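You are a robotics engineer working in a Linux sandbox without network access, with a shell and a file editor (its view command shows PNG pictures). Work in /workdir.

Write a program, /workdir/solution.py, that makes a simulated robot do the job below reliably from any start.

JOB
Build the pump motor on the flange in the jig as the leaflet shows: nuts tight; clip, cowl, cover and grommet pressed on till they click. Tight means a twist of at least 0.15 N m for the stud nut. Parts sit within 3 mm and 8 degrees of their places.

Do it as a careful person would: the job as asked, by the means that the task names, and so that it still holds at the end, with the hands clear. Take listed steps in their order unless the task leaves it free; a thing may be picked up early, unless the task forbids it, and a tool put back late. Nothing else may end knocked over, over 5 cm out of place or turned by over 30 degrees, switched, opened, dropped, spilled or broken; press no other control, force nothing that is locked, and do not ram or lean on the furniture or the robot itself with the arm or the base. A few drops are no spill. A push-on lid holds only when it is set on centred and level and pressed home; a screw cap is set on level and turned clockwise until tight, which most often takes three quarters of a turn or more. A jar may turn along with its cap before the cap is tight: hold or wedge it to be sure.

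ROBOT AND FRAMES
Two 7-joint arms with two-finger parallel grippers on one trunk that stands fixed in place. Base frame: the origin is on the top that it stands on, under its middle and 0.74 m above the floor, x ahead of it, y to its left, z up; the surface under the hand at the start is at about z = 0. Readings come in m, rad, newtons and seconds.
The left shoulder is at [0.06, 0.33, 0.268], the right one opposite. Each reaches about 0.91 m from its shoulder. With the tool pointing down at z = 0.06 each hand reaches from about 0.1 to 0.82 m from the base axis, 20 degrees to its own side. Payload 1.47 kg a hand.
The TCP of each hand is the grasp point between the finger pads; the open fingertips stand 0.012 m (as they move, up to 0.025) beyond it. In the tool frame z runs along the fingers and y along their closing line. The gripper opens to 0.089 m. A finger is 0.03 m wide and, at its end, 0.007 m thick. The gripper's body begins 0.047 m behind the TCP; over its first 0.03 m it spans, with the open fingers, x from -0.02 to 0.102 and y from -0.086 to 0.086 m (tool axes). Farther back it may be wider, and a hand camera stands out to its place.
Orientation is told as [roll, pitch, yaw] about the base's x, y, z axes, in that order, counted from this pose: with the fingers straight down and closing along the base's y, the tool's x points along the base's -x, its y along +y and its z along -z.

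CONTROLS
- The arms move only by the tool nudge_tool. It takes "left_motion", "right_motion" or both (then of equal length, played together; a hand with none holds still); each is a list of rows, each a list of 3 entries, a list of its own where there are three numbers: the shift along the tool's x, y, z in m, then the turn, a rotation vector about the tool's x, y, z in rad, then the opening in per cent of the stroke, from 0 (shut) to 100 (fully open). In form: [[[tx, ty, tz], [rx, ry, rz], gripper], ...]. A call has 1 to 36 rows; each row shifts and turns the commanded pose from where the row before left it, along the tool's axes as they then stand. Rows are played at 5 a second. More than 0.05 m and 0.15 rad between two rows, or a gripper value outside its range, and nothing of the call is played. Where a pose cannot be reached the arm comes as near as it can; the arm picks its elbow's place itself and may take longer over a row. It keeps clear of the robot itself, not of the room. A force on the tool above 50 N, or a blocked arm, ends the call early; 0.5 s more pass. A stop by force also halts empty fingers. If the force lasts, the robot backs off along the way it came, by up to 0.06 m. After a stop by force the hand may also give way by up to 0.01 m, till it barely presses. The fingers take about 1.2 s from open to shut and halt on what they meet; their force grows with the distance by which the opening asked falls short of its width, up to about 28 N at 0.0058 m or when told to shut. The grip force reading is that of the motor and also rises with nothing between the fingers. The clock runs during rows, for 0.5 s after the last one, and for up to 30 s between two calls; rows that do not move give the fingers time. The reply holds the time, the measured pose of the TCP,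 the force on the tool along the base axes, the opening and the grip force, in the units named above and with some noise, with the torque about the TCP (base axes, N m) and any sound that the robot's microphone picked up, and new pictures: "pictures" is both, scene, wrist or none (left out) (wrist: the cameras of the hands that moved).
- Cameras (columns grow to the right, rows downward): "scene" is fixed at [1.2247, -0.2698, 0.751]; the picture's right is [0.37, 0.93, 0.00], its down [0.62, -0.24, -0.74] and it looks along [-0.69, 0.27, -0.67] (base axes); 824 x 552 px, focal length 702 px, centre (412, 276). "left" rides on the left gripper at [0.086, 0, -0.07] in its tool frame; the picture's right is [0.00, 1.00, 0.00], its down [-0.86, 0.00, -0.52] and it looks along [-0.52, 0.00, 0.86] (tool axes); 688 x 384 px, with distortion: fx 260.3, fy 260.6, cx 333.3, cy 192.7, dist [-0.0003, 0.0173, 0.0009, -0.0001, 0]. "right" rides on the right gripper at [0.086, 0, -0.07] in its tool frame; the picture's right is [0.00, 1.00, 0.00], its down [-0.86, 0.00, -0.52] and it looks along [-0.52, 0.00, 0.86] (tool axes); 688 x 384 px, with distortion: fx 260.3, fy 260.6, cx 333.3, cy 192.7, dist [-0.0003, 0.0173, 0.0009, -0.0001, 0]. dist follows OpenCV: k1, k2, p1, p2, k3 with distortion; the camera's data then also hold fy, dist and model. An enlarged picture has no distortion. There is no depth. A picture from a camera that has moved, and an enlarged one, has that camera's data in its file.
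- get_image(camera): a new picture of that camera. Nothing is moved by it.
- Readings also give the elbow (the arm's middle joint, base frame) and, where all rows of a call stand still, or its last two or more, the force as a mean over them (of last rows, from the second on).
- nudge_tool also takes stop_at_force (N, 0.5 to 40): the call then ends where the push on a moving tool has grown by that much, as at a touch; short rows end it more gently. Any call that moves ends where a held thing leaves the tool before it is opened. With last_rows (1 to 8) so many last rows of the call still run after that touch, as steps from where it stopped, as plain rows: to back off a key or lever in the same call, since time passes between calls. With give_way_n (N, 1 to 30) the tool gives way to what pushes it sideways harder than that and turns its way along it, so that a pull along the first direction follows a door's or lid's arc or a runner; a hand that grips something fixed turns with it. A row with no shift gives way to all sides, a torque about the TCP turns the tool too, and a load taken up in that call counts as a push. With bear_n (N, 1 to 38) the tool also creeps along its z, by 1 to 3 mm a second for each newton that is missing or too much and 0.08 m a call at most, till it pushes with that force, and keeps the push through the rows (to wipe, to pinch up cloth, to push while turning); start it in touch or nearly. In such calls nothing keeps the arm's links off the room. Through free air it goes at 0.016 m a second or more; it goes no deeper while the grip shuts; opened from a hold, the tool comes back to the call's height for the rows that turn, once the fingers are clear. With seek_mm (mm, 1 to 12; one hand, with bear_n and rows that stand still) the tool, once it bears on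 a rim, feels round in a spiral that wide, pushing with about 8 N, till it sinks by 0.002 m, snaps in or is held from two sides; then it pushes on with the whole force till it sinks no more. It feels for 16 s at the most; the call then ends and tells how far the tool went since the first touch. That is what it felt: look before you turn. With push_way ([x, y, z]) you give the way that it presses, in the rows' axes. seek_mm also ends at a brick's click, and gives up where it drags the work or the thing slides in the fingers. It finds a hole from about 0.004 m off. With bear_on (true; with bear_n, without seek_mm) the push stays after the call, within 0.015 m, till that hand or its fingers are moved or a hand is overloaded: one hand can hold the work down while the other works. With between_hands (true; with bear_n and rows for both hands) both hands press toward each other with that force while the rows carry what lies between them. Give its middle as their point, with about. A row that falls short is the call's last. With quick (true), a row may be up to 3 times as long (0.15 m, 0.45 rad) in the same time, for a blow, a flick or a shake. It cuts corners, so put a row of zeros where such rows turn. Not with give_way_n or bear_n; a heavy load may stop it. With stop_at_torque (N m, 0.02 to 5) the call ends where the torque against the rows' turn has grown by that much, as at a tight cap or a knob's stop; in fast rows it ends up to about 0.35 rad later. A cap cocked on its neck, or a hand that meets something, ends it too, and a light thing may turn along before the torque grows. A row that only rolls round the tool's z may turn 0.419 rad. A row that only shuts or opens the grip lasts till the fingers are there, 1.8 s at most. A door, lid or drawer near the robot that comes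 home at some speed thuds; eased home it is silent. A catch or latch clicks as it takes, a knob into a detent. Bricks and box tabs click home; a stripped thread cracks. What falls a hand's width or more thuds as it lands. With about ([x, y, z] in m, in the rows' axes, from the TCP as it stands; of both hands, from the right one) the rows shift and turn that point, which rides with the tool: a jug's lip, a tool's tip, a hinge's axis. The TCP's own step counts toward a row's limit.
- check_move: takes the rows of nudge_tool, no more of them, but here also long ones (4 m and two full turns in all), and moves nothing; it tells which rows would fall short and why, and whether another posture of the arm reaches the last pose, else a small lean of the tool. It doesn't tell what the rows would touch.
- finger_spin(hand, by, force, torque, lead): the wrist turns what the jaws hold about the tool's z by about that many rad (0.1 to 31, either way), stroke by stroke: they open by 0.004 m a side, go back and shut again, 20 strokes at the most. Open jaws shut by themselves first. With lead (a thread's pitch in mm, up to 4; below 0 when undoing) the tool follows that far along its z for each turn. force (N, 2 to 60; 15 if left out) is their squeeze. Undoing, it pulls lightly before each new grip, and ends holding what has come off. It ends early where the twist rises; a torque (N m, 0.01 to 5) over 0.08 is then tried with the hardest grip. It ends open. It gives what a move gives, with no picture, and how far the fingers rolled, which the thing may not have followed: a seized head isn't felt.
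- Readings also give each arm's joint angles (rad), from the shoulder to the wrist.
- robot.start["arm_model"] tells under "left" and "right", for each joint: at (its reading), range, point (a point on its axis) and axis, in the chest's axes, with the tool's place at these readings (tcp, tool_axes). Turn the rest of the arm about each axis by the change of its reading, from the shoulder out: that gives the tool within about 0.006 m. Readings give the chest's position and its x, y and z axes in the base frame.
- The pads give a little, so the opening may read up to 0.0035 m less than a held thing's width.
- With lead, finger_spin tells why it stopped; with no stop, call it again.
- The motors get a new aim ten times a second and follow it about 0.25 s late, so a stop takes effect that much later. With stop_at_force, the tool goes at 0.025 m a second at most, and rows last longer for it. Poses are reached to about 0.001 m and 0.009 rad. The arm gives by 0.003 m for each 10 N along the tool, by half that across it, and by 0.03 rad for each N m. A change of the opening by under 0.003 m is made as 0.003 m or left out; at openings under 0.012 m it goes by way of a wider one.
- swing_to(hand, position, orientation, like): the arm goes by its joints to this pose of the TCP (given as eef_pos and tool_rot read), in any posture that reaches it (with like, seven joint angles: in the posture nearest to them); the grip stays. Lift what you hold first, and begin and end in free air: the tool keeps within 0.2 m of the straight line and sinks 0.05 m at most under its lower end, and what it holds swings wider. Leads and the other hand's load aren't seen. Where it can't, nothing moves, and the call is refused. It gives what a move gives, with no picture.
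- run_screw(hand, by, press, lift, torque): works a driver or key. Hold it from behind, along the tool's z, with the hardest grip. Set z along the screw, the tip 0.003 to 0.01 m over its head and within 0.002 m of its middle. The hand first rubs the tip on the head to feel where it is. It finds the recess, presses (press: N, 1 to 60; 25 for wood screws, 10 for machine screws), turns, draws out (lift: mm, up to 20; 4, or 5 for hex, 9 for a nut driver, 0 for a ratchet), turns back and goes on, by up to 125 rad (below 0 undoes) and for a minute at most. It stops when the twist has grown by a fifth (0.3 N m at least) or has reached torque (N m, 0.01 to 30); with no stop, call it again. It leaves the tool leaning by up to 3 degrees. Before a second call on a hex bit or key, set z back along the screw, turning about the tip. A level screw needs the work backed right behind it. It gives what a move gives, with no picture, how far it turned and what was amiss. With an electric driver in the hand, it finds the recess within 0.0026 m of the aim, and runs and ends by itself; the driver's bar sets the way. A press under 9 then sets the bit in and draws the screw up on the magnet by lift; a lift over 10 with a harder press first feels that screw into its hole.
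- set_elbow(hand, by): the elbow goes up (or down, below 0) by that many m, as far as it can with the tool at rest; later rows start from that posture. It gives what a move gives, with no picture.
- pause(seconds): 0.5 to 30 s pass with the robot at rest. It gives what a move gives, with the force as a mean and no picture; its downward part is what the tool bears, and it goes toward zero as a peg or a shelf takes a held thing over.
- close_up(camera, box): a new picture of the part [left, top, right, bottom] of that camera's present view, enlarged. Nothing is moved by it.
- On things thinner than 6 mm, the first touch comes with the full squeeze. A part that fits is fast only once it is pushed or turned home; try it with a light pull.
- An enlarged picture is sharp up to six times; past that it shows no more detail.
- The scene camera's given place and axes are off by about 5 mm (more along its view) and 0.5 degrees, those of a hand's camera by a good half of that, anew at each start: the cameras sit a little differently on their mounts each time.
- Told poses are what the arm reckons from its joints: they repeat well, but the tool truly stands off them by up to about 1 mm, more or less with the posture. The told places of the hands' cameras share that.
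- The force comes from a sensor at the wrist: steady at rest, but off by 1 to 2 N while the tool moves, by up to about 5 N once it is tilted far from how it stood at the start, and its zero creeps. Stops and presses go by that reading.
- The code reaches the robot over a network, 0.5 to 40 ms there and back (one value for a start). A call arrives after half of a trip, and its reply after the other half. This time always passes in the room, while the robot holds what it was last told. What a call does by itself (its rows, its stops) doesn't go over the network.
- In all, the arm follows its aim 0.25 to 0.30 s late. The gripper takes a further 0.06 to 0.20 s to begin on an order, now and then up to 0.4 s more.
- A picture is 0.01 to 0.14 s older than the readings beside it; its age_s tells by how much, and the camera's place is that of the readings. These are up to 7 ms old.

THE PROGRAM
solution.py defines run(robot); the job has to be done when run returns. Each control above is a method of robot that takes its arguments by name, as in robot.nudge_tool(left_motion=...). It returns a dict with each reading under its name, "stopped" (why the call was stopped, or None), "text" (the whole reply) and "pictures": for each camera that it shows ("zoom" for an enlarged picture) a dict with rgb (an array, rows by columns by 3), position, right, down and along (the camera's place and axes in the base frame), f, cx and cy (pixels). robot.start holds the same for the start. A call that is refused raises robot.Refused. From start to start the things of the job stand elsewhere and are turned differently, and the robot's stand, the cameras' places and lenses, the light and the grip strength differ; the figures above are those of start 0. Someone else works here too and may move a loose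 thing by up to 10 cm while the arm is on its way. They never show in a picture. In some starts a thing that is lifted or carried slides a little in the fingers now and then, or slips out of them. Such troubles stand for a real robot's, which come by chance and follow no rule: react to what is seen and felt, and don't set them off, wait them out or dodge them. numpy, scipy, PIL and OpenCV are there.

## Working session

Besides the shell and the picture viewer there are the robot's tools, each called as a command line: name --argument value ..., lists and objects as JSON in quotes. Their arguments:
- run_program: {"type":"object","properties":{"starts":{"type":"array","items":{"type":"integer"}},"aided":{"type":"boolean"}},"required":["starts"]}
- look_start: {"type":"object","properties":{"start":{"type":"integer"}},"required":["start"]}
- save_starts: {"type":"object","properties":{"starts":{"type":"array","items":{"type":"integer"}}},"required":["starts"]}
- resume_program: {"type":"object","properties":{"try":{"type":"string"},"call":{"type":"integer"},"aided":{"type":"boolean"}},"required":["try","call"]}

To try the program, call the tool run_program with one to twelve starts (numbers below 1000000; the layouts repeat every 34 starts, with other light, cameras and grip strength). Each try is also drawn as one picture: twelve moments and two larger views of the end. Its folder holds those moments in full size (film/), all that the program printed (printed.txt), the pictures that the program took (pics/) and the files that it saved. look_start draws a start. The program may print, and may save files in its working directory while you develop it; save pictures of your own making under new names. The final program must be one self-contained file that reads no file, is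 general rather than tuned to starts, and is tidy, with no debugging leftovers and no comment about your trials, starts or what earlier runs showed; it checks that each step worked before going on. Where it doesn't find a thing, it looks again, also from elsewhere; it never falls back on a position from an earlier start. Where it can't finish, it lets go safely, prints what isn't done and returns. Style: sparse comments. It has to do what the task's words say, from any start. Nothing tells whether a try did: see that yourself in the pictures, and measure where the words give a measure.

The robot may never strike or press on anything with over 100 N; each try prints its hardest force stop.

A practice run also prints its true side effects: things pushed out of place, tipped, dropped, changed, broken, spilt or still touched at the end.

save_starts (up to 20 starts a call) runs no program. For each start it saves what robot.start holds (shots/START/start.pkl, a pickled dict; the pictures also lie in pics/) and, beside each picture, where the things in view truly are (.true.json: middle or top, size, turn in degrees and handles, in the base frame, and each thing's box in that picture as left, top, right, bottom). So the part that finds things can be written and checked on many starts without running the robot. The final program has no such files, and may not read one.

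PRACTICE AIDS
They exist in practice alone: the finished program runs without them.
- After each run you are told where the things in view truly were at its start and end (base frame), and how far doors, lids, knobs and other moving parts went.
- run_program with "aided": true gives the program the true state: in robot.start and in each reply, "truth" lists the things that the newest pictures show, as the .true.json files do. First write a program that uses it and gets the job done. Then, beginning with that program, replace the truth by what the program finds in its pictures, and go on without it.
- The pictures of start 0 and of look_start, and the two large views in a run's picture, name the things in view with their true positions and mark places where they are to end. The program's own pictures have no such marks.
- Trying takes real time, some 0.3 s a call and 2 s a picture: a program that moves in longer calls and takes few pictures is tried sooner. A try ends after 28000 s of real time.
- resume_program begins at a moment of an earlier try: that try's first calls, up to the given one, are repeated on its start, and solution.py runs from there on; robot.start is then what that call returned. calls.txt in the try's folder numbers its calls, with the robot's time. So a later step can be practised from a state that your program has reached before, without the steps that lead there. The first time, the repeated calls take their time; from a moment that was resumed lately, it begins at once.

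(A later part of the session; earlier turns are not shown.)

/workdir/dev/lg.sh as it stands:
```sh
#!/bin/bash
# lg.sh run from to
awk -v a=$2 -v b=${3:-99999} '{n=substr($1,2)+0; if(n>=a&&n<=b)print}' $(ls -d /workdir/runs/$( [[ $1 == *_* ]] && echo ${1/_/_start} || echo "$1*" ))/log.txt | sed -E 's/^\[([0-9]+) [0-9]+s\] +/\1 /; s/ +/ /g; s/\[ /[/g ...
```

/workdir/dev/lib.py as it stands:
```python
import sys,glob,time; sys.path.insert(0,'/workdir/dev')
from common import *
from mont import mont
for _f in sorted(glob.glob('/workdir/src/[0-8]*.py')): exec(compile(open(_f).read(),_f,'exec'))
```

run_program --starts '[12,5,7,0,8,14]'

```text
start 12: the program ran to its end; ended at 1406 s after 769 calls; force stops 0; side effects: none; picture: runs/029_start12/film.png
truly, at the start (base frame, m): motor bearing middle [0.752, -0.113, 0.004], turned -180.0 degrees; motor stator middle [0.837, 0.015, 0.03], turned -8.0 degrees; motor rotor middle [0.6, -0.136, 0.066], turned -121.0 degrees; motor bearing middle [0.435, 0.187, 0.004], turned -97.0 degrees; bearing spacer middle [0.725, -0.2, 0.004], turned 166.0 degrees; rear shield middle [0.267, -0.123, 0.01], turned -4.0 degrees; dust seal middle [0.647, 0.015, 0.004], turned -14.0 degrees; motor fan middle [0.467, 0.099, 0.006], turned 120.0 degrees; motor capacitor middle [0.619, -0.063, 0.019], turned 11.0 degrees; connector block middle [0.5, -0.125, 0.018], turned 172.0 degrees; stud nut middle [0.504, -0.065, 0.007], turned 116.0 degrees; stud nut middle [0.398, -0.208, 0.007], turned 79.0 degrees; stud nut middle [0.519, -0.001, 0.007], turned 101.0 degrees; fan clip middle [0.029, -0.234, 0.006], turned -100.0 degrees; motor cowl middle [0.25, 0.01, 0.023], turned 1.0 degrees; box cover middle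 [0.321, 0.141, 0.013], turned -10.0 degrees
truly, at the end (base frame, m): motor bearing middle [0.4, -0.049, 0.1], turned -178.0 degrees; motor stator middle [0.4, -0.031, 0.072], turned 179.0 degrees; motor rotor middle [0.4, -0.049, 0.078], turned -121.0 degrees; motor bearing middle [0.4, -0.05, 0.046], turned -97.0 degrees; bearing spacer middle [0.4, -0.049, 0.108], turned 135.0 degrees; rear shield middle [0.4, -0.062, 0.106], turned -180.0 degrees; dust seal middle [0.399, -0.049, 0.12], turned -59.0 degrees; motor fan middle [0.399, -0.049, 0.13], turned 104.0 degrees; motor capacitor middle [0.619, -0.063, 0.019], turned 11.0 degrees; connector block middle [0.5, -0.125, 0.018], turned 172.0 degrees; stud nut middle [0.354, -0.05, 0.115], turned 143.0 degrees; stud nut middle [0.399, -0.096, 0.115], turned 48.0 degrees; stud nut middle [0.446, -0.05, 0.115], turned -38.0 degrees; fan clip middle [0.029, -0.234, 0.006], turned -100.0 degrees; motor cowl middle [0.25, 0.01, 0.023], turned 1.0 degrees; box cover middle [0.321, 0.141, 0.013], turned -10.0 degrees
 home
[517 1871s] examine seal [400.12 -50.26 130.61] score 0.45 [400.03 -49.74 126.24] lean 0.39 bottom 122.17
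[527 1890s]   pressed seal 122.9 -> 116.2 of 116 force 18.8 []
[569 1977s]   pressed fan 124.64 -> 124.24 of 124 force 9.7 []
[571 1987s] TROUBLE no hand can get at the clip
[584 2006s] examine clip [  36.52 -241.5     6.89] score 0.42 [  29.3  -234.42    5.91] lean 0.93 bottom -0.24
[589 2017s] TROUBLE the left hand met something on its way
[600 2032s] examine clip [  29.62 -233.89    5.52] score 0.48 [  29.59 -234.45    6.47] lean 0.41 bottom 0.41
[605 2039s] TROUBLE the left hand met something on its way
[615 2050s] examine clip [  28.86 -233.67    6.45] score 0.46 [  29.12 -234.35    6.73] lean 0.79 bottom 0.61
[623 2054s] TROUBLE the left arm cannot swing there
[627 2060s] TROUBLE the left hand met something on its way
[639 2077s] examine clip [  28.94 -233.37    6.94] score 0.46 [  29.8  -234.15    6.88] lean 0.14 bottom 0.86
[644 2088s] TROUBLE the left hand met something on its way
[654 2102s] examine clip [  28.85 -233.74    6.34] score 0.57 [  29.41 -234.47    6.3 ] lean 0.64 bottom 0.2
[661 2114s] TROUBLE the left hand met something on its way
[670 2125s] examine clip [  30.24 -233.92    6.66] score 0.59 [  29.54 -234.31    6.37] lean 0.08 bottom 0.36
[675 2133s] TROUBLE the left hand met something on its way
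[684 2143s] examine clip [  30.12 -234.41    5.86] score 0.48 [  29.41 -234.71    6.2 ] lean 0.19 bottom 0.17
[689 2151s] TROUBLE the left hand met something on its way
[698 2164s] examine clip [  30.06 -234.66    5.45] score 0.64 [  29.63 -234.57    6.02] lean 0.68 bottom -0.09
[704 2173s] TROUBLE the left hand met something on its way
[714 2188s] examine clip [  30.25 -233.92    6.66] score 0.5 [  29.55 -234.28    6.55] lean 0.42 bottom 0.48
[720 2198s] TROUBLE the left hand met something on its way
[730 2211s] examine clip [  28.81 -234.07    5.83] score 0.48 [  29.25 -234.49    5.73] lean 1.15 bottom -0.44
[736 2222s] TROUBLE the left hand met something on its way
[745 2234s] examine clip [  28.74 -234.18    5.64] score 0.61 [  29.55 -234.32    6.64] lean 0.84 bottom 0.51
[750 2242s] TROUBLE the left hand met something on its way
[760 2255s] examine clip [  29.16 -235.06    8.33] score 0.48 [  30.09 -234.68    5.79] lean 1.37 bottom -0.42
[766 2266s] TROUBLE the left hand met something on its way
Stopped: the left hand met something on its way. Not done: clip, cowl, connector, capacitor, cover, grommet.
[769 2270s] END 1406.3

start 5: the program ran to its end; ended at 851 s after 355 calls; force stops 0; side effects: none; picture: runs/029_start5/film.png
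truly, at the start (base frame, m): motor bearing middle [0.54, 0.167, 0.004], turned 164.0 degrees; motor stator middle [0.831, -0.289, 0.03], turned 56.0 degrees; motor rotor middle [0.4, 0.071, 0.066], turned 9.0 degrees; motor bearing middle [0.616, -0.025, 0.004], turned 148.0 degrees; bearing spacer middle [0.693, -0.007, 0.004], turned 40.0 degrees; rear shield middle [0.349, -0.043, 0.01], turned 44.0 degrees; dust seal middle [0.785, -0.133, 0.004], turned 152.0 degrees; motor fan middle [0.144, -0.061, 0.006], turned -4.0 degrees; motor capacitor middle [0.8, 0.046, 0.019], turned 17.0 degrees; connector block middle [0.628, 0.078, 0.018], turned 144.0 degrees; stud nut middle [0.225, -0.062, 0.007], turned -8.0 degrees; stud nut middle [0.35, 0.161, 0.007], turned -3.0 degrees; stud nut middle [0.704, 0.087, 0.007], turned -15.0 degrees; fan clip middle [0.523, 0.09, 0.006], turned -6.0 degrees; motor cowl middle [0.552, -0.172, 0.023], turned -58.0 degrees; box cover middle [0.44, 0.237, 0.013], turned 65.0 degrees
truly, at the end (base frame, m): motor bearing middle [0.54, 0.167, 0.004], turned 164.0 degrees; motor stator middle [0.831, -0.289, 0.03], turned 56.0 degrees; motor rotor middle [0.4, 0.071, 0.066], turned 9.0 degrees; motor bearing middle [0.5, -0.051, 0.046], turned 126.0 degrees; bearing spacer middle [0.693, -0.007, 0.004], turned 40.0 degrees; rear shield middle [0.349, -0.043, 0.01], turned 44.0 degrees; dust seal middle [0.785, -0.133, 0.004], turned 152.0 degrees; motor fan middle [0.144, -0.061, 0.006], turned -4.0 degrees; motor capacitor middle [0.8, 0.046, 0.019], turned 17.0 degrees; connector block middle [0.628, 0.078, 0.018], turned 144.0 degrees; stud nut middle [0.225, -0.062, 0.007], turned -8.0 degrees; stud nut middle [0.35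, 0.161, 0.007], turned -3.0 degrees; stud nut middle [0.704, 0.087, 0.007], turned -15.0 degrees; fan clip middle [0.523, 0.09, 0.006], turned -6.0 degrees; motor cowl middle [0.552, -0.172, 0.023], turned -58.0 degrees; box cover middle [0.44, 0.237, 0.013], turned 65.0 degrees
88.24   29.65] score 0.49 [ 830.3  -287.65   30.27] lean 0.05 bottom 0.23
[164 352s] shift stator right tilt 44.69 45 16
[170 377s] TROUBLE the stator is not where it was
[182 424s] examine stator [ 832.05 -288.17   29.67] score 0.56 [ 830.6  -287.7    30.41] lean 0.2 bottom 0.24
[182 428s] shift stator right tilt 44.69 45 16
[188 452s] TROUBLE the stator is not where it was
[202 508s] examine stator [ 838.97 -270.43   41.91] score 0.43 [ 830.72 -287.79   29.93] lean 0.14 bottom -0.19
[202 511s] shift stator right tilt 44.69 45 16
[208 534s] TROUBLE the stator is not where it was
[221 578s] examine stator [ 827.19 -295.68   29.96] score 0.59 [ 830.52 -287.89   30.2 ] lean 0.02 bottom 0.18
[221 582s] shift stator right tilt 44.69 45 16
[227 605s] TROUBLE the stator is not where it was
[239 654s] examine stator [ 838.97 -270.43   41.91] score 0.46 [ 830.53 -287.95   30.29] lean 0.15 bottom 0.17
[239 657s] shift stator right tilt 44.69 45 16
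[244 676s] TROUBLE the stator is not where it was
[256 718s] examine stator [ 828.01 -292.66   28.41] score 0.44 [ 830.26 -287.79   30.42] lean 0.08 bottom 0.35
[256 721s] shift stator right tilt 44.69 45 16
[262 744s] TROUBLE the stator is not where it was
[275 787s] examine stator [ 829.08 -289.61   32.  ] score 0.52 [ 830.24 -287.71   30.68] lean 0.06 bottom 0.62
[275 790s] shift stator right tilt 44.69 45 16
[281 813s] TROUBLE the stator is not where it was
[293 853s] examine stator [ 828.06 -292.75   28.53] score 0.38 [ 830.53 -287.74   30.08] lean 0.18 bottom -0.06
[293 856s] shift stator right tilt 44.69 45 16
[299 879s] TROUBLE the stator is not where it was
[311 919s] examine stator [ 829.07 -289.66   32.  ] score 0.51 [ 829.93 -287.62   30.62] lean 0.29 bottom 0.36
[311 922s] shift stator right tilt 44.69 45 16
[317 943s] TROUBLE the stator is not where it was
[328 981s] examine stator [ 827.11 -295.71   30.04] score 0.63 [ 830.13 -287.63   30.44] lean 0.16 bottom 0.29
[328 984s] shift stator right tilt 44.69 45 16
[334 1006s] TROUBLE the stator is not where it was
[346 1048s] examine stator [ 827.03 -295.47   29.93] score 0.52 [ 830.46 -287.82   29.72] lean 0.31 bottom -0.54
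[346 1051s] shift stator right tilt 44.69 45 16
[352 1073s] TROUBLE the stator is not where it was
Stopped: the stator is not where it was. Not done: stator, rotor, upper bearing, spacer, shield, first nut, second nut, tightening of the first nut, third nut, seal, fan, clip, cowl, connector, capacitor, cover, grommet.
[355 1077s] END 851.1

start 7: the program ran to its end; ended at 1662 s after 905 calls; force stops 0; side effects: none; picture: runs/029_start7/film.png
truly, at the start (base frame, m): motor bearing middle [0.564, -0.097, 0.004], turned -50.0 degrees; motor stator middle [0.266, 0.114, 0.03], turned 147.0 degrees; motor rotor middle [0.33, 0.002, 0.066], turned 148.0 degrees; motor bearing middle [0.383, -0.21, 0.004], turned -131.0 degrees; bearing spacer middle [0.397, -0.11, 0.004], turned -79.0 degrees; rear shield middle [0.712, 0.169, 0.01], turned 29.0 degrees; dust seal middle [0.116, -0.022, 0.004], turned -141.0 degrees; motor fan middle [0.722, -0.054, 0.006], turned -158.0 degrees; motor capacitor middle [0.285, -0.12, 0.019], turned -18.0 degrees; connector block middle [0.408, -0.017, 0.018], turned 117.0 degrees; stud nut middle [0.37, -0.063, 0.007], turned -165.0 degrees; stud nut middle [0.587, 0.081, 0.007], turned 82.0 degrees; stud nut middle [0.611, 0.135, 0.007], turned -120.0 degrees; fan clip middle [0.617, -0.143, 0.006], turned -176.0 degrees; motor cowl middle [0.847, 0.274, 0.023], turned -176.0 degrees; box cover middle [0.852, -0.072, 0.013], turned 130.0 degrees
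truly, at the end (base frame, m): motor bearing middle [0.5, 0.05, 0.046], turned -19.0 degrees; motor stator middle [0.5, 0.03, 0.072], turned 0.0 degrees; motor rotor middle [0.5, 0.05, 0.078], turned 104.0 degrees; motor bearing middle [0.5, 0.049, 0.1], turned -160.0 degrees; bearing spacer middle [0.5, 0.049, 0.108], turned -64.0 degrees; rear shield middle [0.5, 0.037, 0.106], turned -180.0 degrees; motor fan middle [0.5, 0.049, 0.13], turned -128.0 degrees; motor capacitor middle [0.285, -0.12, 0.019], turned -18.0 degrees; connector block middle [0.517, -0.002, 0.108], turned 179.0 degrees; stud nut middle [0.5, 0.096, 0.115], turned 165.0 degrees; stud nut middle [0.546, 0.05, 0.115], turned 92.0 degrees; stud nut middle [0.454, 0.05, 0.115], turned 146.0 degrees; fan clip middle [0.5, 0.05, 0.143], turned -176.0 degrees; motor cowl middle [0.5, 0.049, 0.131], turned -176.0 degrees; box cover middle [0.852, -0.072, 0.013], turned 130.0 degrees; cable grommet middle [0.639, -0.044, 0.008], turned 79.0 degrees
46] score 0.51 [516.35  -1.65 108.95] lean 0.41 bottom 90.27
[729 2290s] shift connector left tilt 0.41 14 18.77
[736 2311s] TROUBLE the left hand met something on its way
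[747 2338s] examine connector [512.55  -4.94  91.46] score 0.43 [516.44  -1.92 109.35] lean 1.13 bottom 90.51
[747 2338s] shift connector left tilt 1.13 14 18.77
[754 2358s] TROUBLE the left hand met something on its way
[763 2383s] examine connector [512.55  -4.94  91.46] score 0.63 [516.45  -1.81 109.14] lean 0.19 bottom 90.49
[763 2383s] shift connector left tilt 0.19 14 18.77
[770 2400s] TROUBLE the left hand met something on its way
[779 2422s] examine connector [512.55  -4.94  91.46] score 0.49 [516.42  -1.6  108.9 ] lean 0.37 bottom 90.21
[779 2423s] shift connector left tilt 0.37 14 18.77
[786 2444s] TROUBLE the left hand met something on its way
[795 2470s] examine connector [512.55  -4.94  91.46] score 0.65 [516.49  -1.81 109.09] lean 0.23 bottom 90.42
[795 2470s] shift connector left tilt 0.23 14 18.77
[802 2491s] TROUBLE the left hand met something on its way
[812 2521s] examine connector [512.55  -4.94  91.46] score 0.54 [515.89  -1.66 108.88] lean 0.2 bottom 90.22
[812 2521s] shift connector left tilt 0.2 14 18.77
[819 2542s] TROUBLE the left hand met something on its way
[828 2567s] examine connector [512.55  -4.94  91.46] score 0.53 [516.49  -1.8  108.99] lean 0.16 bottom 90.34
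[828 2568s] shift connector left tilt 0.16 14 18.77
[835 2590s] TROUBLE the left hand met something on its way
[846 2620s] examine connector [512.55  -4.94  91.46] score 0.44 [516.65  -1.78 109.32] lean 0.23 bottom 90.65
[846 2620s] shift connector left tilt 0.23 14 18.77
[853 2643s] TROUBLE the left hand met something on its way
[863 2671s] examine connector [512.55  -4.94  91.46] score 0.68 [516.39  -1.85 109.2 ] lean 0.14 bottom 90.55
[863 2671s] shift connector left tilt 0.14 14 18.77
[870 2692s] TROUBLE the left hand met something on its way
[879 2718s] examine connector [512.55  -4.94  91.46] score 0.64 [516.6   -1.88 109.07] lean 0.14 bottom 90.43
[879 2718s] shift connector left tilt 0.14 14 18.77
[886 2734s] TROUBLE the left hand met something on its way
[896 2759s] examine connector [512.55  -4.94  91.46] score 0.58 [516.44  -1.85 109.04] lean 0.15 bottom 90.39
[896 2759s] shift connector left tilt 0.15 14 18.77
[903 2776s] TROUBLE the left hand met something on its way
Stopped: the left hand met something on its way. Not done: connector, capacitor, cover, grommet.
[905 2779s] END 1661.6

start 0: the program ran to its end; ended at 1485 s after 854 calls; force stops 0; side effects: none; picture: runs/029_start0/film.png
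truly, at the start (base frame, m): motor bearing middle [0.359, -0.078, 0.004], turned -148.0 degrees; motor stator middle [0.253, 0.115, 0.03], turned -31.0 degrees; motor rotor middle [0.146, 0.09, 0.066], turned -96.0 degrees; motor bearing middle [0.522, 0.209, 0.004], turned -64.0 degrees; bearing spacer middle [0.336, -0.001, 0.004], turned -15.0 degrees; rear shield middle [0.694, 0.171, 0.01], turned -84.0 degrees; dust seal middle [0.11, 0.195, 0.004], turned 180.0 degrees; motor fan middle [0.379, 0.106, 0.006], turned -89.0 degrees; motor capacitor middle [0.305, 0.215, 0.019], turned -92.0 degrees; connector block middle [0.423, 0.181, 0.018], turned 176.0 degrees; stud nut middle [0.15, -0.04, 0.007], turned 141.0 degrees; stud nut middle [0.529, -0.107, 0.007], turned -50.0 degrees; stud nut middle [0.594, 0.002, 0.007], turned 165.0 degrees; fan clip middle [0.625, -0.103, 0.006], turned 134.0 degrees; motor cowl middle [0.864, 0.029, 0.023], turned -162.0 degrees; box cover middle [0.833, 0.232, 0.013], turned 105.0 degrees
truly, at the end (base frame, m): motor stator middle [0.5, 0.031, 0.072], turned 0.0 degrees; rear shield middle [0.5, 0.062, 0.106], turned 0.0 degrees; stud nut middle [0.501, 0.095, 0.115], turned -155.0 degrees; stud nut middle [0.454, 0.05, 0.115], turned -117.0 degrees; stud nut middle [0.546, 0.049, 0.115], turned 88.0 degrees; motor cowl middle [0.5, 0.05, 0.131], turned 153.0 degrees; box cover middle [0.5, -0.005, 0.099], turned -179.0 degrees; cable grommet middle [0.5, -0.005, 0.114], turned 83.0 degrees; pump motor leaflet middle [0.498, 0.364, 0.133], turned 0.0 degrees
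[66 82s] survey []
[100 117s]   pressed bearing 45.44 -> 42.54 of 42 force 28.6 []
[132 182s]   pressed stator 42.22 -> 43.12 of 42 force 12.0 []
[166 239s]   pressed rotor 12.08 -> 11.98 of 12 force 8.4 []
[217 315s]   pressed bearing 140.02 -> 95.92 of 96 force 31.5 []
[250 368s]   pressed spacer 104.08 -> 103.88 of 104 force 9.0 []
[283 429s]   pressed shield 96.3 -> 96.2 of 96 force 9.1 []
[291 441s] TROUBLE the nut is not where it was
[300 453s] examine nut [647.34  11.31   8.48] score 0.63 [646.94  12.43   6.87] lean 0.65 bottom -0.21
[486 1905s]   felt seal 141.98
[486 1905s] TROUBLE the seal is not home
[497 1921s] examine seal [501.    49.55 130.02] score 0.66 [501.48  48.58 143.71] lean 160.28 bottom 136.58
[497 1922s] shift seal right tilt 6.47 20 4.0
[512 1944s] set down seal [ 470.88 -121.74   28.08] lean 0.0 
[561 2040s]   pressed seal 139.71 -> 116.41 of 116 force 16.5 []
[595 2089s]   pressed fan 125.0 -> 124.8 of 124 force 9.0 []
[627 2141s]   pressed clip 138.42 -> 137.22 of 136.7 force 11.3 ['snap']
[629 2150s] shift cowl left tilt 44.69 60 20
[645 2169s] set down cowl [324.83 -71.08  43.89] lean 0.0 
[683 2240s]   pressed cowl 109.47 -> 107.97 of 108 force 29.7 ['snap']
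[717 2303s]   pressed connector 61.58 -> 61.48 of 62.2 force 10.2 []
[751 2367s]   pressed capacitor 63.48 -> 63.28 of 63.3 force 8.1 []
[818 2530s]   pressed cover 87.19 -> 85.79 of 86 force 18.1 ['snap']
[851 2595s]   pressed grommet 107.62 -> 106.42 of 106 force 17.7 ['snap']
The pump motor is built.
[854 2605s] END 1484.7

start 8: the program ran to its end; ended at 1549 s after 961 calls; force stops 0; side effects: none; picture: runs/029_start8/film.png
truly, at the start (base frame, m): motor bearing middle [0.106, -0.167, 0.004], turned -132.0 degrees; motor stator middle [0.125, 0.088, 0.03], turned -144.0 degrees; motor rotor middle [0.561, -0.199, 0.066], turned 47.0 degrees; motor bearing middle [0.472, -0.014, 0.004], turned 138.0 degrees; bearing spacer middle [0.368, -0.323, 0.004], turned -99.0 degrees; rear shield middle [0.68, -0.178, 0.01], turned -118.0 degrees; dust seal middle [0.217, 0.059, 0.004], turned 149.0 degrees; motor fan middle [0.253, -0.018, 0.006], turned 141.0 degrees; motor capacitor middle [0.298, 0.054, 0.019], turned -67.0 degrees; connector block middle [0.19, -0.038, 0.018], turned 157.0 degrees; stud nut middle [0.408, -0.041, 0.007], turned 101.0 degrees; stud nut middle [0.291, -0.082, 0.007], turned -102.0 degrees; stud nut middle [0.599, -0.378, 0.007], turned -130.0 degrees; fan clip middle [0.188, -0.203, 0.006], turned 1.0 degrees; motor cowl middle [0.503, -0.261, 0.023], turned -106.0 degrees; box cover middle [0.169, -0.301, 0.013], turned -147.0 degrees
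truly, at the end (base frame, m): motor stator middle [0.375, -0.19, 0.072], turned -44.0 degrees; motor rotor middle [0.389, -0.177, 0.078], turned 78.0 degrees; motor bearing middle [0.389, -0.177, 0.046], turned 93.0 degrees; bearing spacer middle [0.389, -0.177, 0.108], turned -144.0 degrees; rear shield middle [0.397, -0.168, 0.106], turned -44.0 degrees; stud nut middle [0.356, -0.144, 0.115], turned 71.0 degrees; stud nut middle [0.421, -0.209, 0.115], turned -171.0 degrees; stud nut middle [0.421, -0.144, 0.115], turned 138.0 degrees; motor cowl middle [0.388, -0.177, 0.131], turned -105.0 degrees; box cover middle [0.35, -0.216, 0.099], turned 137.0 degrees; cable grommet middle [0.35, -0.216, 0.114], turned 12.0 degrees; pump motor leaflet middle [0.517, 0.133, 0.133], turned -42.0 degrees
[62 80s] survey []
[98 115s]   pressed bearing 43.48 -> 41.78 of 42 force 20.7 []
[106 127s] TROUBLE the stator is not where it was
[117 174s] examine stator [178.51 130.87  39.5 ] score 0.12 [176.17 128.47  35.4 ] lean 0.48 bottom 4.95
[128 240s] examine stator [179.28 135.22  40.01] score 0.47 [180.34 126.19  38.45] lean 137.45 bottom 0.06
[128 241s] shift stator left tilt 48.51 62 30
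[144 279s] set down stator [200.11 173.71  58.84] lean 27.0 
[187 365s]   pressed stator 42.07 -> 41.47 of 42 force 8.9 []
[221 416s]   pressed rotor 11.96 -> 11.96 of 12 force 8.9 []
[254 472s]   pressed bearing 95.31 -> 95.21 of 96 force 9.5 []
[288 527s]   pressed spacer 103.06 -> 102.86 of 104 force 8.8 []
[321 588s]   pressed shield 95.7 -> 95.7 of 96 force 8.9 []
[523 1920s]   pressed seal 136.83 -> 115.63 of 116 force 20.6 []
[555 1977s]   pressed fan 124.02 -> 123.82 of 124 force 8.8 []
[594 2056s]   pressed clip 136.38 -> 136.08 of 136.7 force 8.6 ['snap']
[628 2119s]   pressed cowl 109.11 -> 107.51 of 108 force 30.0 ['snap']
[724 2338s] TROUBLE the connector does not go in
[725 2341s] set down connector [ 500.08 -299.35   45.43] lean 0.0 
[762 2401s]   pressed connector 61.18 -> 61.18 of 62.2 force 9.0 []
[797 2455s]   pressed capacitor 62.69 -> 62.49 of 63.3 force 8.6 []
[799 2463s] shift cover left tilt 14.9 33 5
[815 2486s] set down cover [ 200.26 -100.02   31.53] lean 0.0 
[925 2780s]   pressed cover 87.02 -> 85.52 of 86 force 23.0 ['snap']
[958 2825s]   pressed grommet 107.45 -> 105.85 of 106 force 18.1 ['snap']
The pump motor is built.
[961 2832s] END 1549.4

start 14: the program ran to its end; ended at 3022 s after 1132 calls; force stops 0; side effects: none; picture: runs/029_start14/film.png
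truly, at the start (base frame, m): motor bearing middle [0.51, -0.317, 0.004], turned -14.0 degrees; motor stator middle [0.337, 0.117, 0.03], turned -29.0 degrees; motor rotor middle [0.083, 0.023, 0.066], turned 53.0 degrees; motor bearing middle [0.341, 0.298, 0.004], turned 173.0 degrees; bearing spacer middle [0.259, -0.116, 0.004], turned 93.0 degrees; rear shield middle [0.586, -0.202, 0.01], turned 19.0 degrees; dust seal middle [0.144, 0.016, 0.004], turned 68.0 degrees; motor fan middle [0.763, -0.097, 0.006], turned -48.0 degrees; motor capacitor middle [0.462, 0.028, 0.019], turned 111.0 degrees; connector block middle [0.45, -0.042, 0.018], turned -154.0 degrees; stud nut middle [0.088, -0.165, 0.007], turned -127.0 degrees; stud nut middle [0.288, 0.0, 0.007], turned 98.0 degrees; stud nut middle [0.239, -0.052, 0.007], turned 102.0 degrees; fan clip middle [0.318, -0.178, 0.006], turned 32.0 degrees; motor cowl middle [0.369, -0.413, 0.023], turned -165.0 degrees; box cover middle [0.608, -0.412, 0.013], turned 19.0 degrees
truly, at the end (base frame, m): motor bearing middle [0.388, -0.106, 0.046], turned 16.0 degrees; motor stator middle [0.374, -0.12, 0.072], turned -45.0 degrees; motor rotor middle [0.389, -0.107, 0.078], turned 133.0 degrees; motor bearing middle [0.389, -0.107, 0.1], turned 54.0 degrees; bearing spacer middle [0.389, -0.107, 0.108], turned 96.0 degrees; rear shield middle [0.398, -0.098, 0.107], turned -45.0 degrees; dust seal middle [0.144, 0.016, 0.004], turned 68.0 degrees; motor fan middle [0.763, -0.097, 0.006], turned -48.0 degrees; motor capacitor middle [0.462, 0.028, 0.019], turned 111.0 degrees; connector block middle [0.45, -0.042, 0.018], turned -154.0 degrees; stud nut middle [0.088, -0.165, 0.007], turned -127.0 degrees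; stud nut middle [0.421, -0.139, 0.114], turned -81.0 degrees; stud nut middle [0.356, -0.074, 0.117], turned -160.0 degrees; fan clip middle [0.318, -0.178, 0.006], turned 32.0 degrees; motor cowl middle [0.369, -0.413, 0.023], turned -165.0 degrees; box cover middle [0.608, -0.412, 0.013], turned 19.0 degrees
67.14 423.86  20.03] score 0.07 [462.77 448.63  40.85] lean 70.05 bottom 13.81
[375 600s] examine rotor [-43.03 358.33  18.  ] score 0.0 [-15.55 317.08  23.37] lean 22.09 bottom -39.59
[385 614s] examine rotor [56.27 69.52 24.39] score 0.33 [82.48 23.25 66.51] lean 0.12 bottom 0.5
[385 618s] shift rotor left tilt 45.0 32.4 59
[399 635s] set down rotor [ 206.19 -237.89   72.48] lean 0.0 
[440 693s]   pressed rotor 11.99 -> 11.89 of 12 force 8.9 []
[477 749s]   pressed bearing 96.12 -> 96.12 of 96 force 8.9 []
[510 795s]   pressed spacer 104.3 -> 104.1 of 104 force 8.4 []
[551 867s]   pressed shield 101.34 -> 95.54 of 96 force 28.1 []
[665 1687s] TROUBLE the nut is not home
[673 1698s] examine nut [356.04 -74.65 122.03] score 0.53 [356.24 -74.19 118.11] lean 2.31 bottom 110.84
[709 1948s] TROUBLE the nut is not home
[717 1961s] examine nut [356.04 -74.65 122.03] score 0.57 [356.07 -74.06 117.68] lean 1.02 bottom 110.56
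[717 1962s] shift nut right tilt 30.02 22.2 9
[732 1988s] TROUBLE the nut is stuck
[769 2469s] TROUBLE the nut is not home
[779 2483s] examine nut [356.04 -74.65 122.03] score 0.49 [357.19 -75.27 116.68] lean 0.95 bottom 109.57
[815 2774s] TROUBLE the nut is not home
[824 2785s] examine nut [356.04 -74.65 122.03] score 0.43 [355.62 -74.13 117.27] lean 0.54 bottom 110.21
[824 2786s] shift nut right tilt 15.38 22.2 9
[839 2805s] TROUBLE the nut is stuck
[875 3321s] TROUBLE the nut is not home
[884 3332s] examine nut [356.04 -74.65 122.03] score 0.47 [356.13 -73.97 117.61] lean 0.41 bottom 110.56
[920 3903s] TROUBLE the nut is not home
[929 3916s] examine nut [356.04 -74.65 122.03] score 0.58 [356.17 -73.84 117.16] lean 0.43 bottom 110.1
[929 3917s] shift nut right tilt 30.0 22.2 9
[944 3944s] TROUBLE the nut is stuck
[982 4338s] TROUBLE the nut is not home
[990 4351s] examine nut [356.04 -74.65 122.03] score 0.58 [357.02 -74.1  117.56] lean 1.04 bottom 110.43
[1026 4722s] TROUBLE the nut is not home
[1034 4735s] examine nut [356.04 -74.65 122.03] score 0.69 [356.35 -74.55 117.53] lean 0.63 bottom 110.45
[1034 4736s] shift nut right tilt 30.17 22.2 9
[1048 4761s] TROUBLE the nut is stuck
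[1085 5180s] TROUBLE the nut is not home
[1093 5192s] examine nut [356.04 -74.65 122.03] score 0.57 [356.52 -73.82 117.18] lean 0.21 bottom 110.16
[1129 5532s] TROUBLE the nut is not home
Stopped: the nut is not home. Not done: second nut, tightening of the first nut, third nut, seal, fan, clip, cowl, connector, capacitor, cover, grommet.
[1132 5535s] END 3021.7
```

```bash
cd /workdir; W=170 dev/lg.sh 029_5 100 172 | grep -v -E "^[0-9]+ [lr] t" | head -40; echo; W=200 dev/lg.sh 029_12 570 606
```

```text
108 pressed bearing 45.67 -> 42.17 of 42 force 37.4 []
109 STATE 1 call 109 t 87.4
110 shift stator right tilt 44.69 45 16
113 confirm stator 0.55 [814.38 -277.16 -0.2] moved [-2.41 0.49 -0.25] 0.4
115 confirm stator 0.27 [814.3 -277.21 0.37] moved [-0.08 -0.05 0.57] 0.3
115 TROUBLE the stator is not where it was
118 hunt stator [(0.42, 832, -288, 30), (0.36, 921, -503, 45), (0.3, 688, -520, 35)]
119 hunt stator [(0.71, 839, -270, 42), (0.37, 903, -482, 47), (0.35, 764, -482, 33), (0.34, 528, -36, 79)]
129 examine stator [838.97 -270.43 41.91] score 0.47 [830.77 -287.77 30.14] lean 0.17 bottom -0.0
129 shift stator right tilt 44.69 45 16
133 confirm stator 0.55 [814.26 -276.96 -0.01] moved [-1.24 0.52 -0.01] 0.1
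135 confirm stator 0.27 [814.25 -277.18 0.02] moved [-0.01 -0.22 0.03] -0.1
135 TROUBLE the stator is not where it was
137 hunt stator [(0.43, 827, -296, 30), (0.32, 704, -522, 27)]
146 examine stator [827.07 -295.6 29.93] score 0.55 [830.18 -287.69 30.51] lean 0.17 bottom 0.35
146 shift stator right tilt 44.69 45 16
150 confirm stator 0.51 [814.43 -277.35 -0.09] moved [-0.34 -0.06 -0.09] 0.1
152 confirm stator 0.28 [814.35 -277.07 0.01] moved [-0.09 0.29 0.1] -0.2
152 TROUBLE the stator is not where it was
154 hunt stator [(0.43, 832, -288, 30), (0.35, 880, -509, 36), (0.31, 702, -526, 31)]
164 examine stator [832.04 -288.24 29.65] score 0.49 [830.3 -287.65 30.27] lean 0.05 bottom 0.23
164 shift stator right tilt 44.69 45 16
168 confirm stator 0.57 [814.35 -277.17 -0.14] moved [-0.54 0.18 -0.14] -0.0
170 confirm stator 0.27 [814.34 -277.35 -0.01] moved [-0.01 -0.18 0.14] 0.3
170 TROUBLE the stator is not where it was
172 hunt stator [(0.42, 832, -288, 30), (0.31, 701, -526, 31)]

570 l t 1103.0 p [399.6 -49.8 161.4] err [-0.4 0.6 0.6] a [-0. -0.1 -0.3] F [1.1 -0.6 0.5] w 13.3/0N T [0.04 0.03 0.]
570 STATE 12 call 570 t 1103.0
571 l t 1103.9 p [399.4 -49.8 186.4] err [-0.6 0.6 0.3] a [-0. -0.1 -0.3] F [0.4 -0.1 -0.7] w 12.9/0N T [0.04 0.07 0.]
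571 TROUBLE no hand can get at the clip
572 hunt clip []
573 hunt clip [(0.7, 37, -242, 7)]
574 r t 1109.0 p [532.9 -258.3 457.4] err [0.15 0.4 0.44] a [0.1 -0.2 -0.] F [0.2 0. 1.2] w 12.9/0N T [-0.01 0.01 -0.01]
575 r t 1110.3 p [532.7 -258.7 347.] err [-0.05 0. 0.03] a [0.2 -0.1 0.1] F [0.3 0.1 1.1] w 12.9/0N T [-0.02 0.04 0.]
576 l t 1111.3 p [400.1 -50.2 237.6] err [0.55 0.12 0.66] a [0. 0. 0.1] F [-0.2 -0.3 -0.6] w 12.9/0N T [0.05 -0.04 0.01]
577 l t 1112.8 p [56.1 -210.3 90.2] err [-0.73 0.51 -0.18] a [0.4 -0.2 -0.1] F [0.3 0.1 -0.8] w 12.9/0N T [-0.01 0.09 0.]
578 l t 1114.8 p [56.9 -211.2 90.3] err [0.07 -0.39 -0.08] a [0.1 -0.1 0.1] F [0.4 -0.1 -0.9] w 88.9/0N T [0.01 0.08 0.]
580 l t 1117.7 p [148.3 -83.3 224.8] err [-0.24 0.5 -0.31] a [-0.1 0.2 -0.2] F [0.4 -0.3 -0.7] w 88.9/0N T [0.01 0.05 -0.01]
581 l t 1119.3 p [40.9 -168.8 193.2] err [-0.1 -0.65 -0.31] a [0.1 -0. -0.1] F [0.3 0.1 -0.3] w 88.9/0N T [0. 0.05 -0.01]
583 l t 1122.7 p [20. -208.8 90.5] err [-0.1 -0.23 0.12] a [0. 0.2 -0.1] F [0.3 0. -0.6] w 88.9/0N T [0. 0.04 0.01]
584 examine clip [36.52 -241.5 6.89] score 0.42 [29.3 -234.42 5.91] lean 0.93 bottom -0.24
584 take clip left tilt 14.9 18 13.85 0.09
585 l t 1127.5 p [20. -208.6 90.5] err [-0.1 -0.03 0.12] a [0. 0.2 -0.] F [0.3 -0.1 -0.7] w 30.0/0N T [0.01 0.03 0.]
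586 l t 1131.5 p [148.8 -132.6 154.7] err [0.11 0.09 0.05] a [-0.1 0.1 0.2] F [0. -0.3 -1.1] w 30.0/0N T [0.04 0. 0.01]
587 l t 1135.0 p [28.8 -235.3 123.3] err [-0.15 0.13 0.41] a [0.1 -0.2 -0.] F [0.4 -0.2 -0.9] w 30.0/0N T [0. 0.08 0.]
588 confirm clip 0.67 [29.2 -234.09 0.22] moved [-0. 0.36 0.22] -0.0
589 l t 1135.9 p [28.5 -235.3 121.1] err [-0.44 -0.23 73.99] a [-0. -0.2 -0.1] F [0.3 -0.2 -0.8] w 30.0/0N T [0.01 0.06 0.] left hand out of reach, approached as far as the arm can: row 1 (row 1: the 
589 TROUBLE the left hand met something on its way
590 hunt clip [(0.79, 30, -234, 6)]
591 l t 1137.7 p [50.7 -203.5 88.4] err [0.28 0.03 -0.61] a [-0.1 -0.1 0.] F [0. 0.2 -0.8] w 30.0/0N T [0. 0.02 0.02]
592 l t 1139.5 p [50.9 -203.6 88.5] err [0.48 -0.07 -0.51] a [-0. -0.2 0.1] F [0. -0.1 -0.8] w 88.9/0N T [0.01 0.01 0.01]
594 l t 1141.4 p [155.1 -189. 276.] err [-0.56 0.5 -0.22] a [0. -0.1 -0.1] F [-0.6 0.5 -0.6] w 88.9/0N T [-0.07 -0.04 0.06]
595 l t 1143.0 p [35.8 -176.3 200.8] err [0.08 -0.09 -0.36] a [-0. -0. -0.2] F [0.1 0.2 -0.8] w 88.9/0N T [-0.07 0.01 0.01]
596 l t 1145.1 p [32.7 -186.7 137.9] err [-0.54 -0.07 -0.21] a [0.2 -0. 0.1] F [0.2 0. -0.4] w 88.9/0N T [-0.01 0.03 0.01]
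598 l t 1147.2 p [164.8 -94. 160.5] err [0.35 0.25 -0.17] a [-0.2 0. -0.2] F [0.3 -0.1 -1.] w 88.9/0N T [0. 0.02 0.]
599 l t 1149.4 p [13.6 -201. 88.5] err [-0.12 -0.3 -0.51] a [0. 0.1 -0.1] F [0.4 -0.1 -0.6] w 88.9/0N T [0.01 0.07 0.]
600 examine clip [29.62 -233.89 5.52] score 0.48 [29.59 -234.45 6.47] lean 0.41 bottom 0.41
600 take clip left tilt 14.9 18 13.85 0.09
601 l t 1153.8 p [13.9 -200.7 88.5] err [0.18 -0. -0.51] a [-0.1 0.2 0.1] F [0.3 -0.2 -0.5] w 30.0/0N T [0.04 0.05 0.]
602 l t 1158.7 p [61. -91.6 179.2] err [0.16 -0.81 0.06] a [-0.3 -0.1 -0.2] F [0.4 -0.4 -0.6] w 30.0/0N T [0.06 0.07 -0.02]
603 l t 1161.3 p [28.8 -235. 122.6] err [-0.49 0.41 -0.29] a [0.3 0.1 0.] F [-0.1 -0.4 -0.6] w 30.0/0N T [0.05 0.02 0.01]
604 confirm clip 0.65 [29.04 -234.45 0.31] moved [-0.51 -0.01 0.31] 0.0
605 l t 1162.2 p [29.1 -235.1 122.] err [0.32 0.32 74.8] a [0.1 0.1 0.1] F [0.2 0. -0.8] w 30.0/0N T [-0.02 0.04 0.] left hand out of reach, approached as far as the arm can: row 1 (row 1: the arm wou
605 TROUBLE the left hand met something on its way
606 hunt clip [(0.79, 29, -234, 6)]
```

```bash
cd /workdir && W=600 dev/lg.sh 029_12 589 589 | head -1 | cut -c120-; grep -h "out of reach" runs/029_start12/log.txt | cut -c180-520 | sort | uniq -c | head; sed -n '586,590p' runs/029_start12/calls.txt | cut -c1-400; cat src/30_arm.py; python3 dev/ov.py 029_5 113 115
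```

```text
 0.] left hand out of reach, approached as far as the arm can: row 1 (row 1: the arm would meet the other arm; short by 0.037 m and 0.0 rad)
      1  reach, approached as far as the arm can: row 1 (row 1: the arm would meet the other arm; short by 0.019 m and 0.0 rad)
      2  reach, approached as far as the arm can: row 1 (row 1: the arm would meet the other arm; short by 0.037 m and 0.0 rad)
      1 ach, approached as far as the arm can: row 1 (row 1: the arm would meet the other arm; short by 0.035 m and 0.0 rad)
      3 ach, approached as far as the arm can: row 1 (row 1: the arm would meet the other arm; short by 0.037 m and 0.0 rad)
      2 each, approached as far as the arm can: row 1 (row 1: the arm would meet the other arm; short by 0.037 m and 0.0 rad)
      1 h, approached as far as the arm can: row 1 (row 1: the arm would meet the other arm; short by 0.034 m and 0.0 rad)
      2 h, approached as far as the arm can: row 1 (row 1: the arm would meet the other arm; short by 0.036 m and 0.0 rad)
586 1131.5 s swing_to
587 1135.0 s swing_to
588 1135.0 s close_up
589 1135.9 s nudge_tool
590 1135.9 s close_up
# ---------------------------------------------------------------- the arms

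STIFFNESS = np.array([1500, 1500, 1000, 1000, 1000, 800, 800])


def fingertip(opening):
    """How far the fingertips stand beyond the TCP."""
    return np.sqrt(0.055 ** 2 - (opening / 2 - 0.009) ** 2) - 0.03004


@lru_cache
def gripper_balls(opening):
    """Balls (x, y, z, radius) that fill the gripper, in the tool frame."""
    face, tip = opening / 2 / MM, fingertip(opening) / MM
    finger = np.vstack([grid(np.linspace(-12, 12, 7), (0, 7), (0,), (0,)),
                        grid(np.linspace(-16, 16, 9), (0, 7), (-4, -9, -16, -24, -32, -40), (0,)),
                        grid((-5, 0, 5), (10,), (-11, -17, -23, -29, -35), (3,)),
                        grid((-5, 5), (9,), (-47,), (9,)),
                        grid((0,), (20,), (-62,), (11,))]) + (0, face, tip, 0)
    corner = np.array([0, 49 + 0.3 * opening / MM, -52 - 0.25 * opening / MM, 12])
    finger = np.vstack([finger, corner, (corner + finger[-1]) / 2])
    body = np.vstack([grid((-6, 13), np.linspace(-39, 39, 7), (-61,), (15,)),
                      grid((2,), (-26, 0, 26), (-85,), (30,)), grid((0,), (-15, 15), (-120,), (40,)),
                      grid((-42,), (0,), (-93, -112), (19,)),
                      [(0, 0, -160, 52), (93, 0, -81, 21), (72, 0, -98, 12), (55, 0, -109, 12)]])
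    return np.vstack([finger, finger * (1, -1, 1, 1), body]) * MM


def rough_balls(opening):
    """The gripper with fewer and larger balls."""
    balls = gripper_balls(opening)
    fingers = grid((-0.009, 0.009), np.array([-1, 1]) * (opening / 2 + 0.004), fingertip(opening) - np.array([8, 20, 32]) * MM, (0.01,))
    return np.vstack([fingers, balls[balls[:, 3] > 0.005]])


def gripper_shape(opening):
    face, tip = opening / 2 / MM, fingertip(opening) / MM
    shape = Shape().box((-22, 29), (-54, 54), (-120, -45))
    for side in (-1, 1):
        shape.box((-16.5, 16.5), (side * (face + 0.2), side * (face + 14)), (tip - 41, tip + 0.3))
        shape.box((-15, 15), (side * (face - 1), side * (face + 40)), (tip - 75, tip - 38))
    return shape


class Arm:
    """Kinematics for many postures at once."""

    def __init__(self, start, side):
        model = start["arm_model"][side]
        chest = frame(start["chest position"], np.array(start["chest axes"]).T)
        self.zero, self.limits = np.array(model["at"]), np.array(model["range"])
        self.points, self.axes = carry(chest, model["point"]), unit(np.array(model["axis"]) @ chest[:3, :3].T)
        self.tool = chest @ frame(model["tcp"], turn(turn_vector(np.array(model["tool_axes"]).T)))
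        self.shoulder = self.points[0]
        self.cross = np.cross(np.eye(3), self.axes[:, None])
        self.links, self.balls = self.body()

    def body(self):
        shoulder, top, elbow, wrist, hand = self.points[[1, 2, 3, 5, 6]]
        forearm = self.axes[4] * ((elbow - wrist) @ self.axes[4])
        balls = [(0, shoulder * (1, 1, share), 0.06) for share in (0.1, 0.3, 0.5, 0.7)]
        upper = top - shoulder
        across, bend, tilt = self.axes[[1, 3, 5]] * np.sign(self.axes[0, 2]) * np.array([[1], [-1], [-1]])
        balls += [(1, shoulder, 0.062), (3, elbow, 0.06), (4, elbow + 0.07 * bend, 0.058), (5, wrist, 0.055)]
        balls += [(2, shoulder + share * upper + off * across, 0.058)
                  for share, off in ((0, 0.085), (0.2, 0.08), (0.38, 0.04), (0.55, 0))]
        balls += [(3, place - off * bend, 0.06) for place, off in ((shoulder + 0.78 * upper, 0), (shoulder + 0.8 * upper, 0.032), (elbow, 0.025))]
        balls += [(4, wrist + share * forearm + off * bend, 0.052)
                  for share, off in ((0.88, 0.06), (0.75, 0.02), (0.58, 0), (0.42, 0))]
        balls += [(5, wrist + share * forearm + off * tilt, 0.048) for share, off in ((0.28, 0.03), (0.14, 0.06), (0, 0.06))]
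        balls += [(6, hand - back * self.tool[:3, 2], 0.05) for back in (0.01, 0.06, 0.11)]
        return np.array([ball[0] for ball in balls]), np.array([[*ball[1], ball[2]] for ball in balls])

    def chain(self, joints):
        angles = (np.atleast_2d(joints) - self.zero)[..., None, None]
        steps = np.tile(np.eye(4), (len(angles), 8, 1, 1))
        turns = np.eye(3) + np.sin(angles) * self.cross + (1 - np.cos(angles)) * (self.cross @ self.cross)
        steps[:, 1:, :3, :3] = turns
        steps[:, 1:, :3, 3] = self.points - (turns @ self.points[..., None])[..., 0]
        for i in range(2, 8):
            steps[:, i] = steps[:, i - 1] @ steps[:, i]
        return steps

    def poses(self, joints):
        return self.chain(joints)[:, 7] @ self.tool

    def bulk(self, joints):
        """The arm's balls, without the gripper's, for each posture."""
        links = self.chain(joints)[:, self.links]
        centres = (links[..., :3, :3] @ self.balls[:, :3, None])[..., 0] + links[..., :3, 3]
        return np.concatenate([centres, np.broadcast_to(self.balls[:, 3:], (*centres.shape[:2], 1))], -1)

    def guess(self, poses, swivel):
        way = poses[:, :2, 3] - 0.25 * poses[:, :2, 2] - self.shoulder[:2]
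        joints = np.tile([0.0, 0.0, swivel, 1.5, 0.0, 1.4, 0.0], (len(poses), 1))
        joints[:, 0] = np.arctan2(way[:, 1], way[:, 0]) * np.sign(self.axes[0, 2]) - swivel
        tools = self.poses(joints)
        roll = np.einsum("nij,ni->nj", tools[:, :3, :2], poses[:, :3, 0])
        joints[:, 6] = np.arctan2(roll[:, 1], roll[:, 0]) * np.sign(self.axes[6] @ self.tool[:3, 2])
        return joints

    def slopes(self, links):
        """How the tool shifts and turns with each joint."""
        axes = (links[:, :7, :3, :3] @ self.axes[..., None])[..., 0]
        points = (links[:, :7, :3, :3] @ self.points[..., None])[..., 0] + links[:, :7, :3, 3]
        return np.concatenate([np.cross(axes, (links[:, 7] @ self.tool)[:, None, :3, 3] - points), axes], -1)

    def give(self, joints):
        """How far the tool gives to a force, in m to the newton."""
        shifts = self.slopes(self.chain(joints))[0, :, :3]
        return shifts.T @ (shifts / STIFFNESS[:, None]) + np.diag([0.15, 0.15, 0.3]) * MM

    def solve(self, poses, joints):
        """Postures that reach the poses with the third joint left as given, and which of them do."""
        joints = np.array(np.broadcast_to(joints, (len(poses), 7)))
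        for _ in range(30):
            links = self.chain(joints)
            tools = links[:, 7] @ self.tool
            swing = turn_vector(poses[:, :3, :3] @ tools[:, :3, :3].transpose(0, 2, 1))
            error = np.c_[poses[:, :3, 3] - tools[:, :3, 3], 0.3 * swing]
            if norm(error).max() < 1e-4:
                break
            slopes = self.slopes(links) * (1, 1, 1, 0.3, 0.3, 0.3)
            slopes[:, 2] = 0
            square = slopes.transpose(0, 2, 1) @ slopes + 1e-4 * np.eye(6)
            step = (slopes @ np.linalg.solve(square, error[..., None]))[..., 0]
            joints += step / np.maximum(np.abs(step).max(1, keepdims=True) / 0.4, 1)
            joints[:, 6] = wrap(joints[:, 6])
        return joints, (norm(error) < 1e-3) & (self.slack(joints) > 0.06)

    def slack(self, joints):
        """How far the postures keep from the joints' ends and from a straight or folded elbow."""
        ends = np.minimum(joints - self.limits[:, 0], self.limits[:, 1] - joints).min(-1)
        return np.minimum(ends, 1.4 - np.abs(joints[..., 3] - 1.6))
```

View /workdir/pics/m.png

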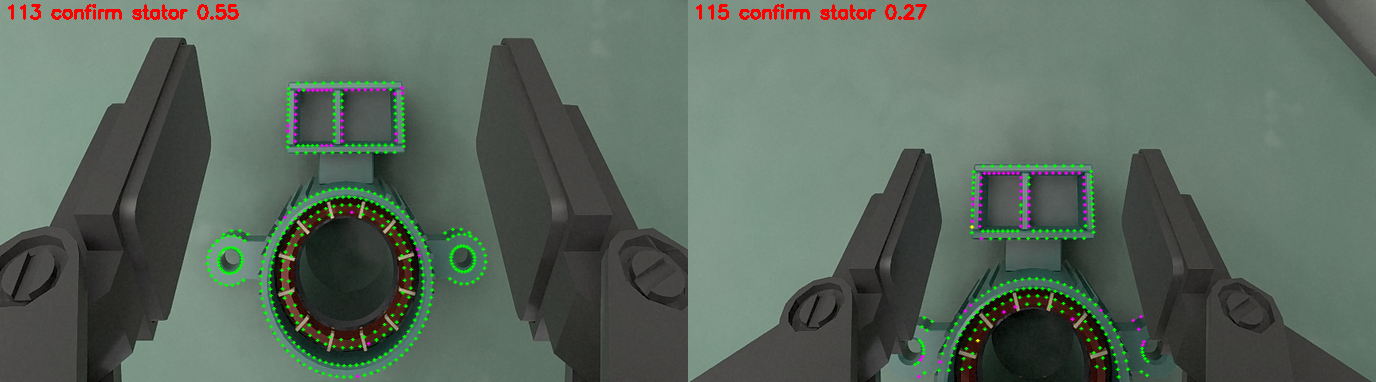

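```bash
cd /workdir && grep -n "STATE 14\|STATE 15" runs/029_start7/log.txt runs/029_start8/log.txt; W=170 dev/lg.sh 029_7 660 738 | grep -v -E "^[0-9]+ [lr] t" | tail -42;  W=170 dev/lg.sh 029_8 630 765 | grep -E "take|insert|mate|lowered|jig|TROU|held" | grep -v "held connector 0.[0-9]* 0 .-\?0\.[0-3]"
```

```text
runs/029_start7/log.txt:733:[632 2025s] STATE 14 call 632 t 1178.1
runs/029_start8/log.txt:727:[629 2124s] STATE 14 call 629 t 1220.0
runs/029_start8/log.txt:892:[763 2404s] STATE 15 call 763 t 1344.1
668 lowered 0 [15.01 -55.78 86.2] release 69.2
685 pressed connector 89.0 -> 88.2 of 62.2 force 42.2 []
686 TROUBLE the connector is not home
695 examine connector [512.55 -4.94 91.46] score 0.5 [516.46 -1.9 109.04] lean 0.21 bottom 90.37
695 shift connector left tilt 0.21 14 18.77
698 confirm connector 0.68 [516.59 -1.88 90.31] moved [0.09 0.07 0.19] 0.2
700 confirm connector 0.61 [516.5 -2.09 90.48] moved [-0.09 -0.22 0.17] 0.5
702 TROUBLE the left hand met something on its way
711 examine connector [512.55 -4.94 91.46] score 0.56 [516.32 -1.91 109.26] lean 0.22 bottom 90.61
711 shift connector left tilt 0.22 14 18.77
714 confirm connector 0.7 [516.26 -1.89 90.45] moved [-0.13 0.02 0.11] 0.3
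716 confirm connector 0.59 [516.5 -1.85 90.61] moved [0.24 0.04 0.16] -0.0
718 TROUBLE the left hand met something on its way
729 examine connector [512.55 -4.94 91.46] score 0.51 [516.35 -1.65 108.95] lean 0.41 bottom 90.27
729 shift connector left tilt 0.41 14 18.77
732 confirm connector 0.66 [516.44 -1.88 90.18] moved [0.22 -0.21 0.16] 0.4
734 confirm connector 0.58 [516.65 -1.87 90.36] moved [0.22 0.01 0.18] -0.8
736 TROUBLE the left hand met something on its way
630 take connector right tilt 0.0 14 10.55 0.04
646 insert connector camera -89.8 merit 1.72
650 jig 0.86 [-0.2 -0.67 0.52] 0.12
651 mate stator 0.55 [0.05 -0.08 41.99 12.24 -54.86 90.07] 0.09
658 lowered 0 [11.83 -53.96 90.34] release 70.2
660 held connector 0.69 0 [-0.42 -0.17 -0.42] [0.19 -0.08 -0.14]
666 lowered 1 [12.45 -54.96 90.57] release 70.2
668 held connector 0.71 0 [0.41 0.01 0.24] [0.02 0.1 0.06]
674 lowered 2 [10.97 -55.48 90.42] release 70.2
682 lowered 3 [12.6 -55.41 90.48] release 70.2
684 held connector 0.68 0 [0.42 0.15 0.35] [-0. 0.02 0.01]
690 lowered 4 [12.52 -55.92 90.13] release 70.2
698 lowered 5 [12.02 -53.67 90.42] release 70.2
706 lowered 6 [10.05 -57.32 90.22] release 70.2
714 lowered 7 [14.19 -54.99 90.08] release 70.2
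722 lowered 8 [12.7 -54.52 90.25] release 70.2
724 TROUBLE the connector does not go in
733 take connector right tilt 0.0 14 11.17 0.04
741 held connector 0.55 0 [-0.68 0.58 -0.03] [-0. -0. 0.19]
744 held connector 0.75 0 [0.42 0.64 -0.36] [-0.74 0.05 -0.05]
745 insert connector camera -89.91 merit 2.23
748 jig 0.84 [-0.03 0.15 -0.13] 0.01
749 mate stator 0.59 [-0.04 -0.27 42.07 12.26 -55.03 90.07] 0.2
750 held connector 0.66 0 [0.78 0.08 0.3] [0.12 0.22 0.03]
752 lowered 0 [12.64 -55.33 68.61] release 69.2
764 take capacitor right tilt 0.0 20.5 8.45 0.03
```

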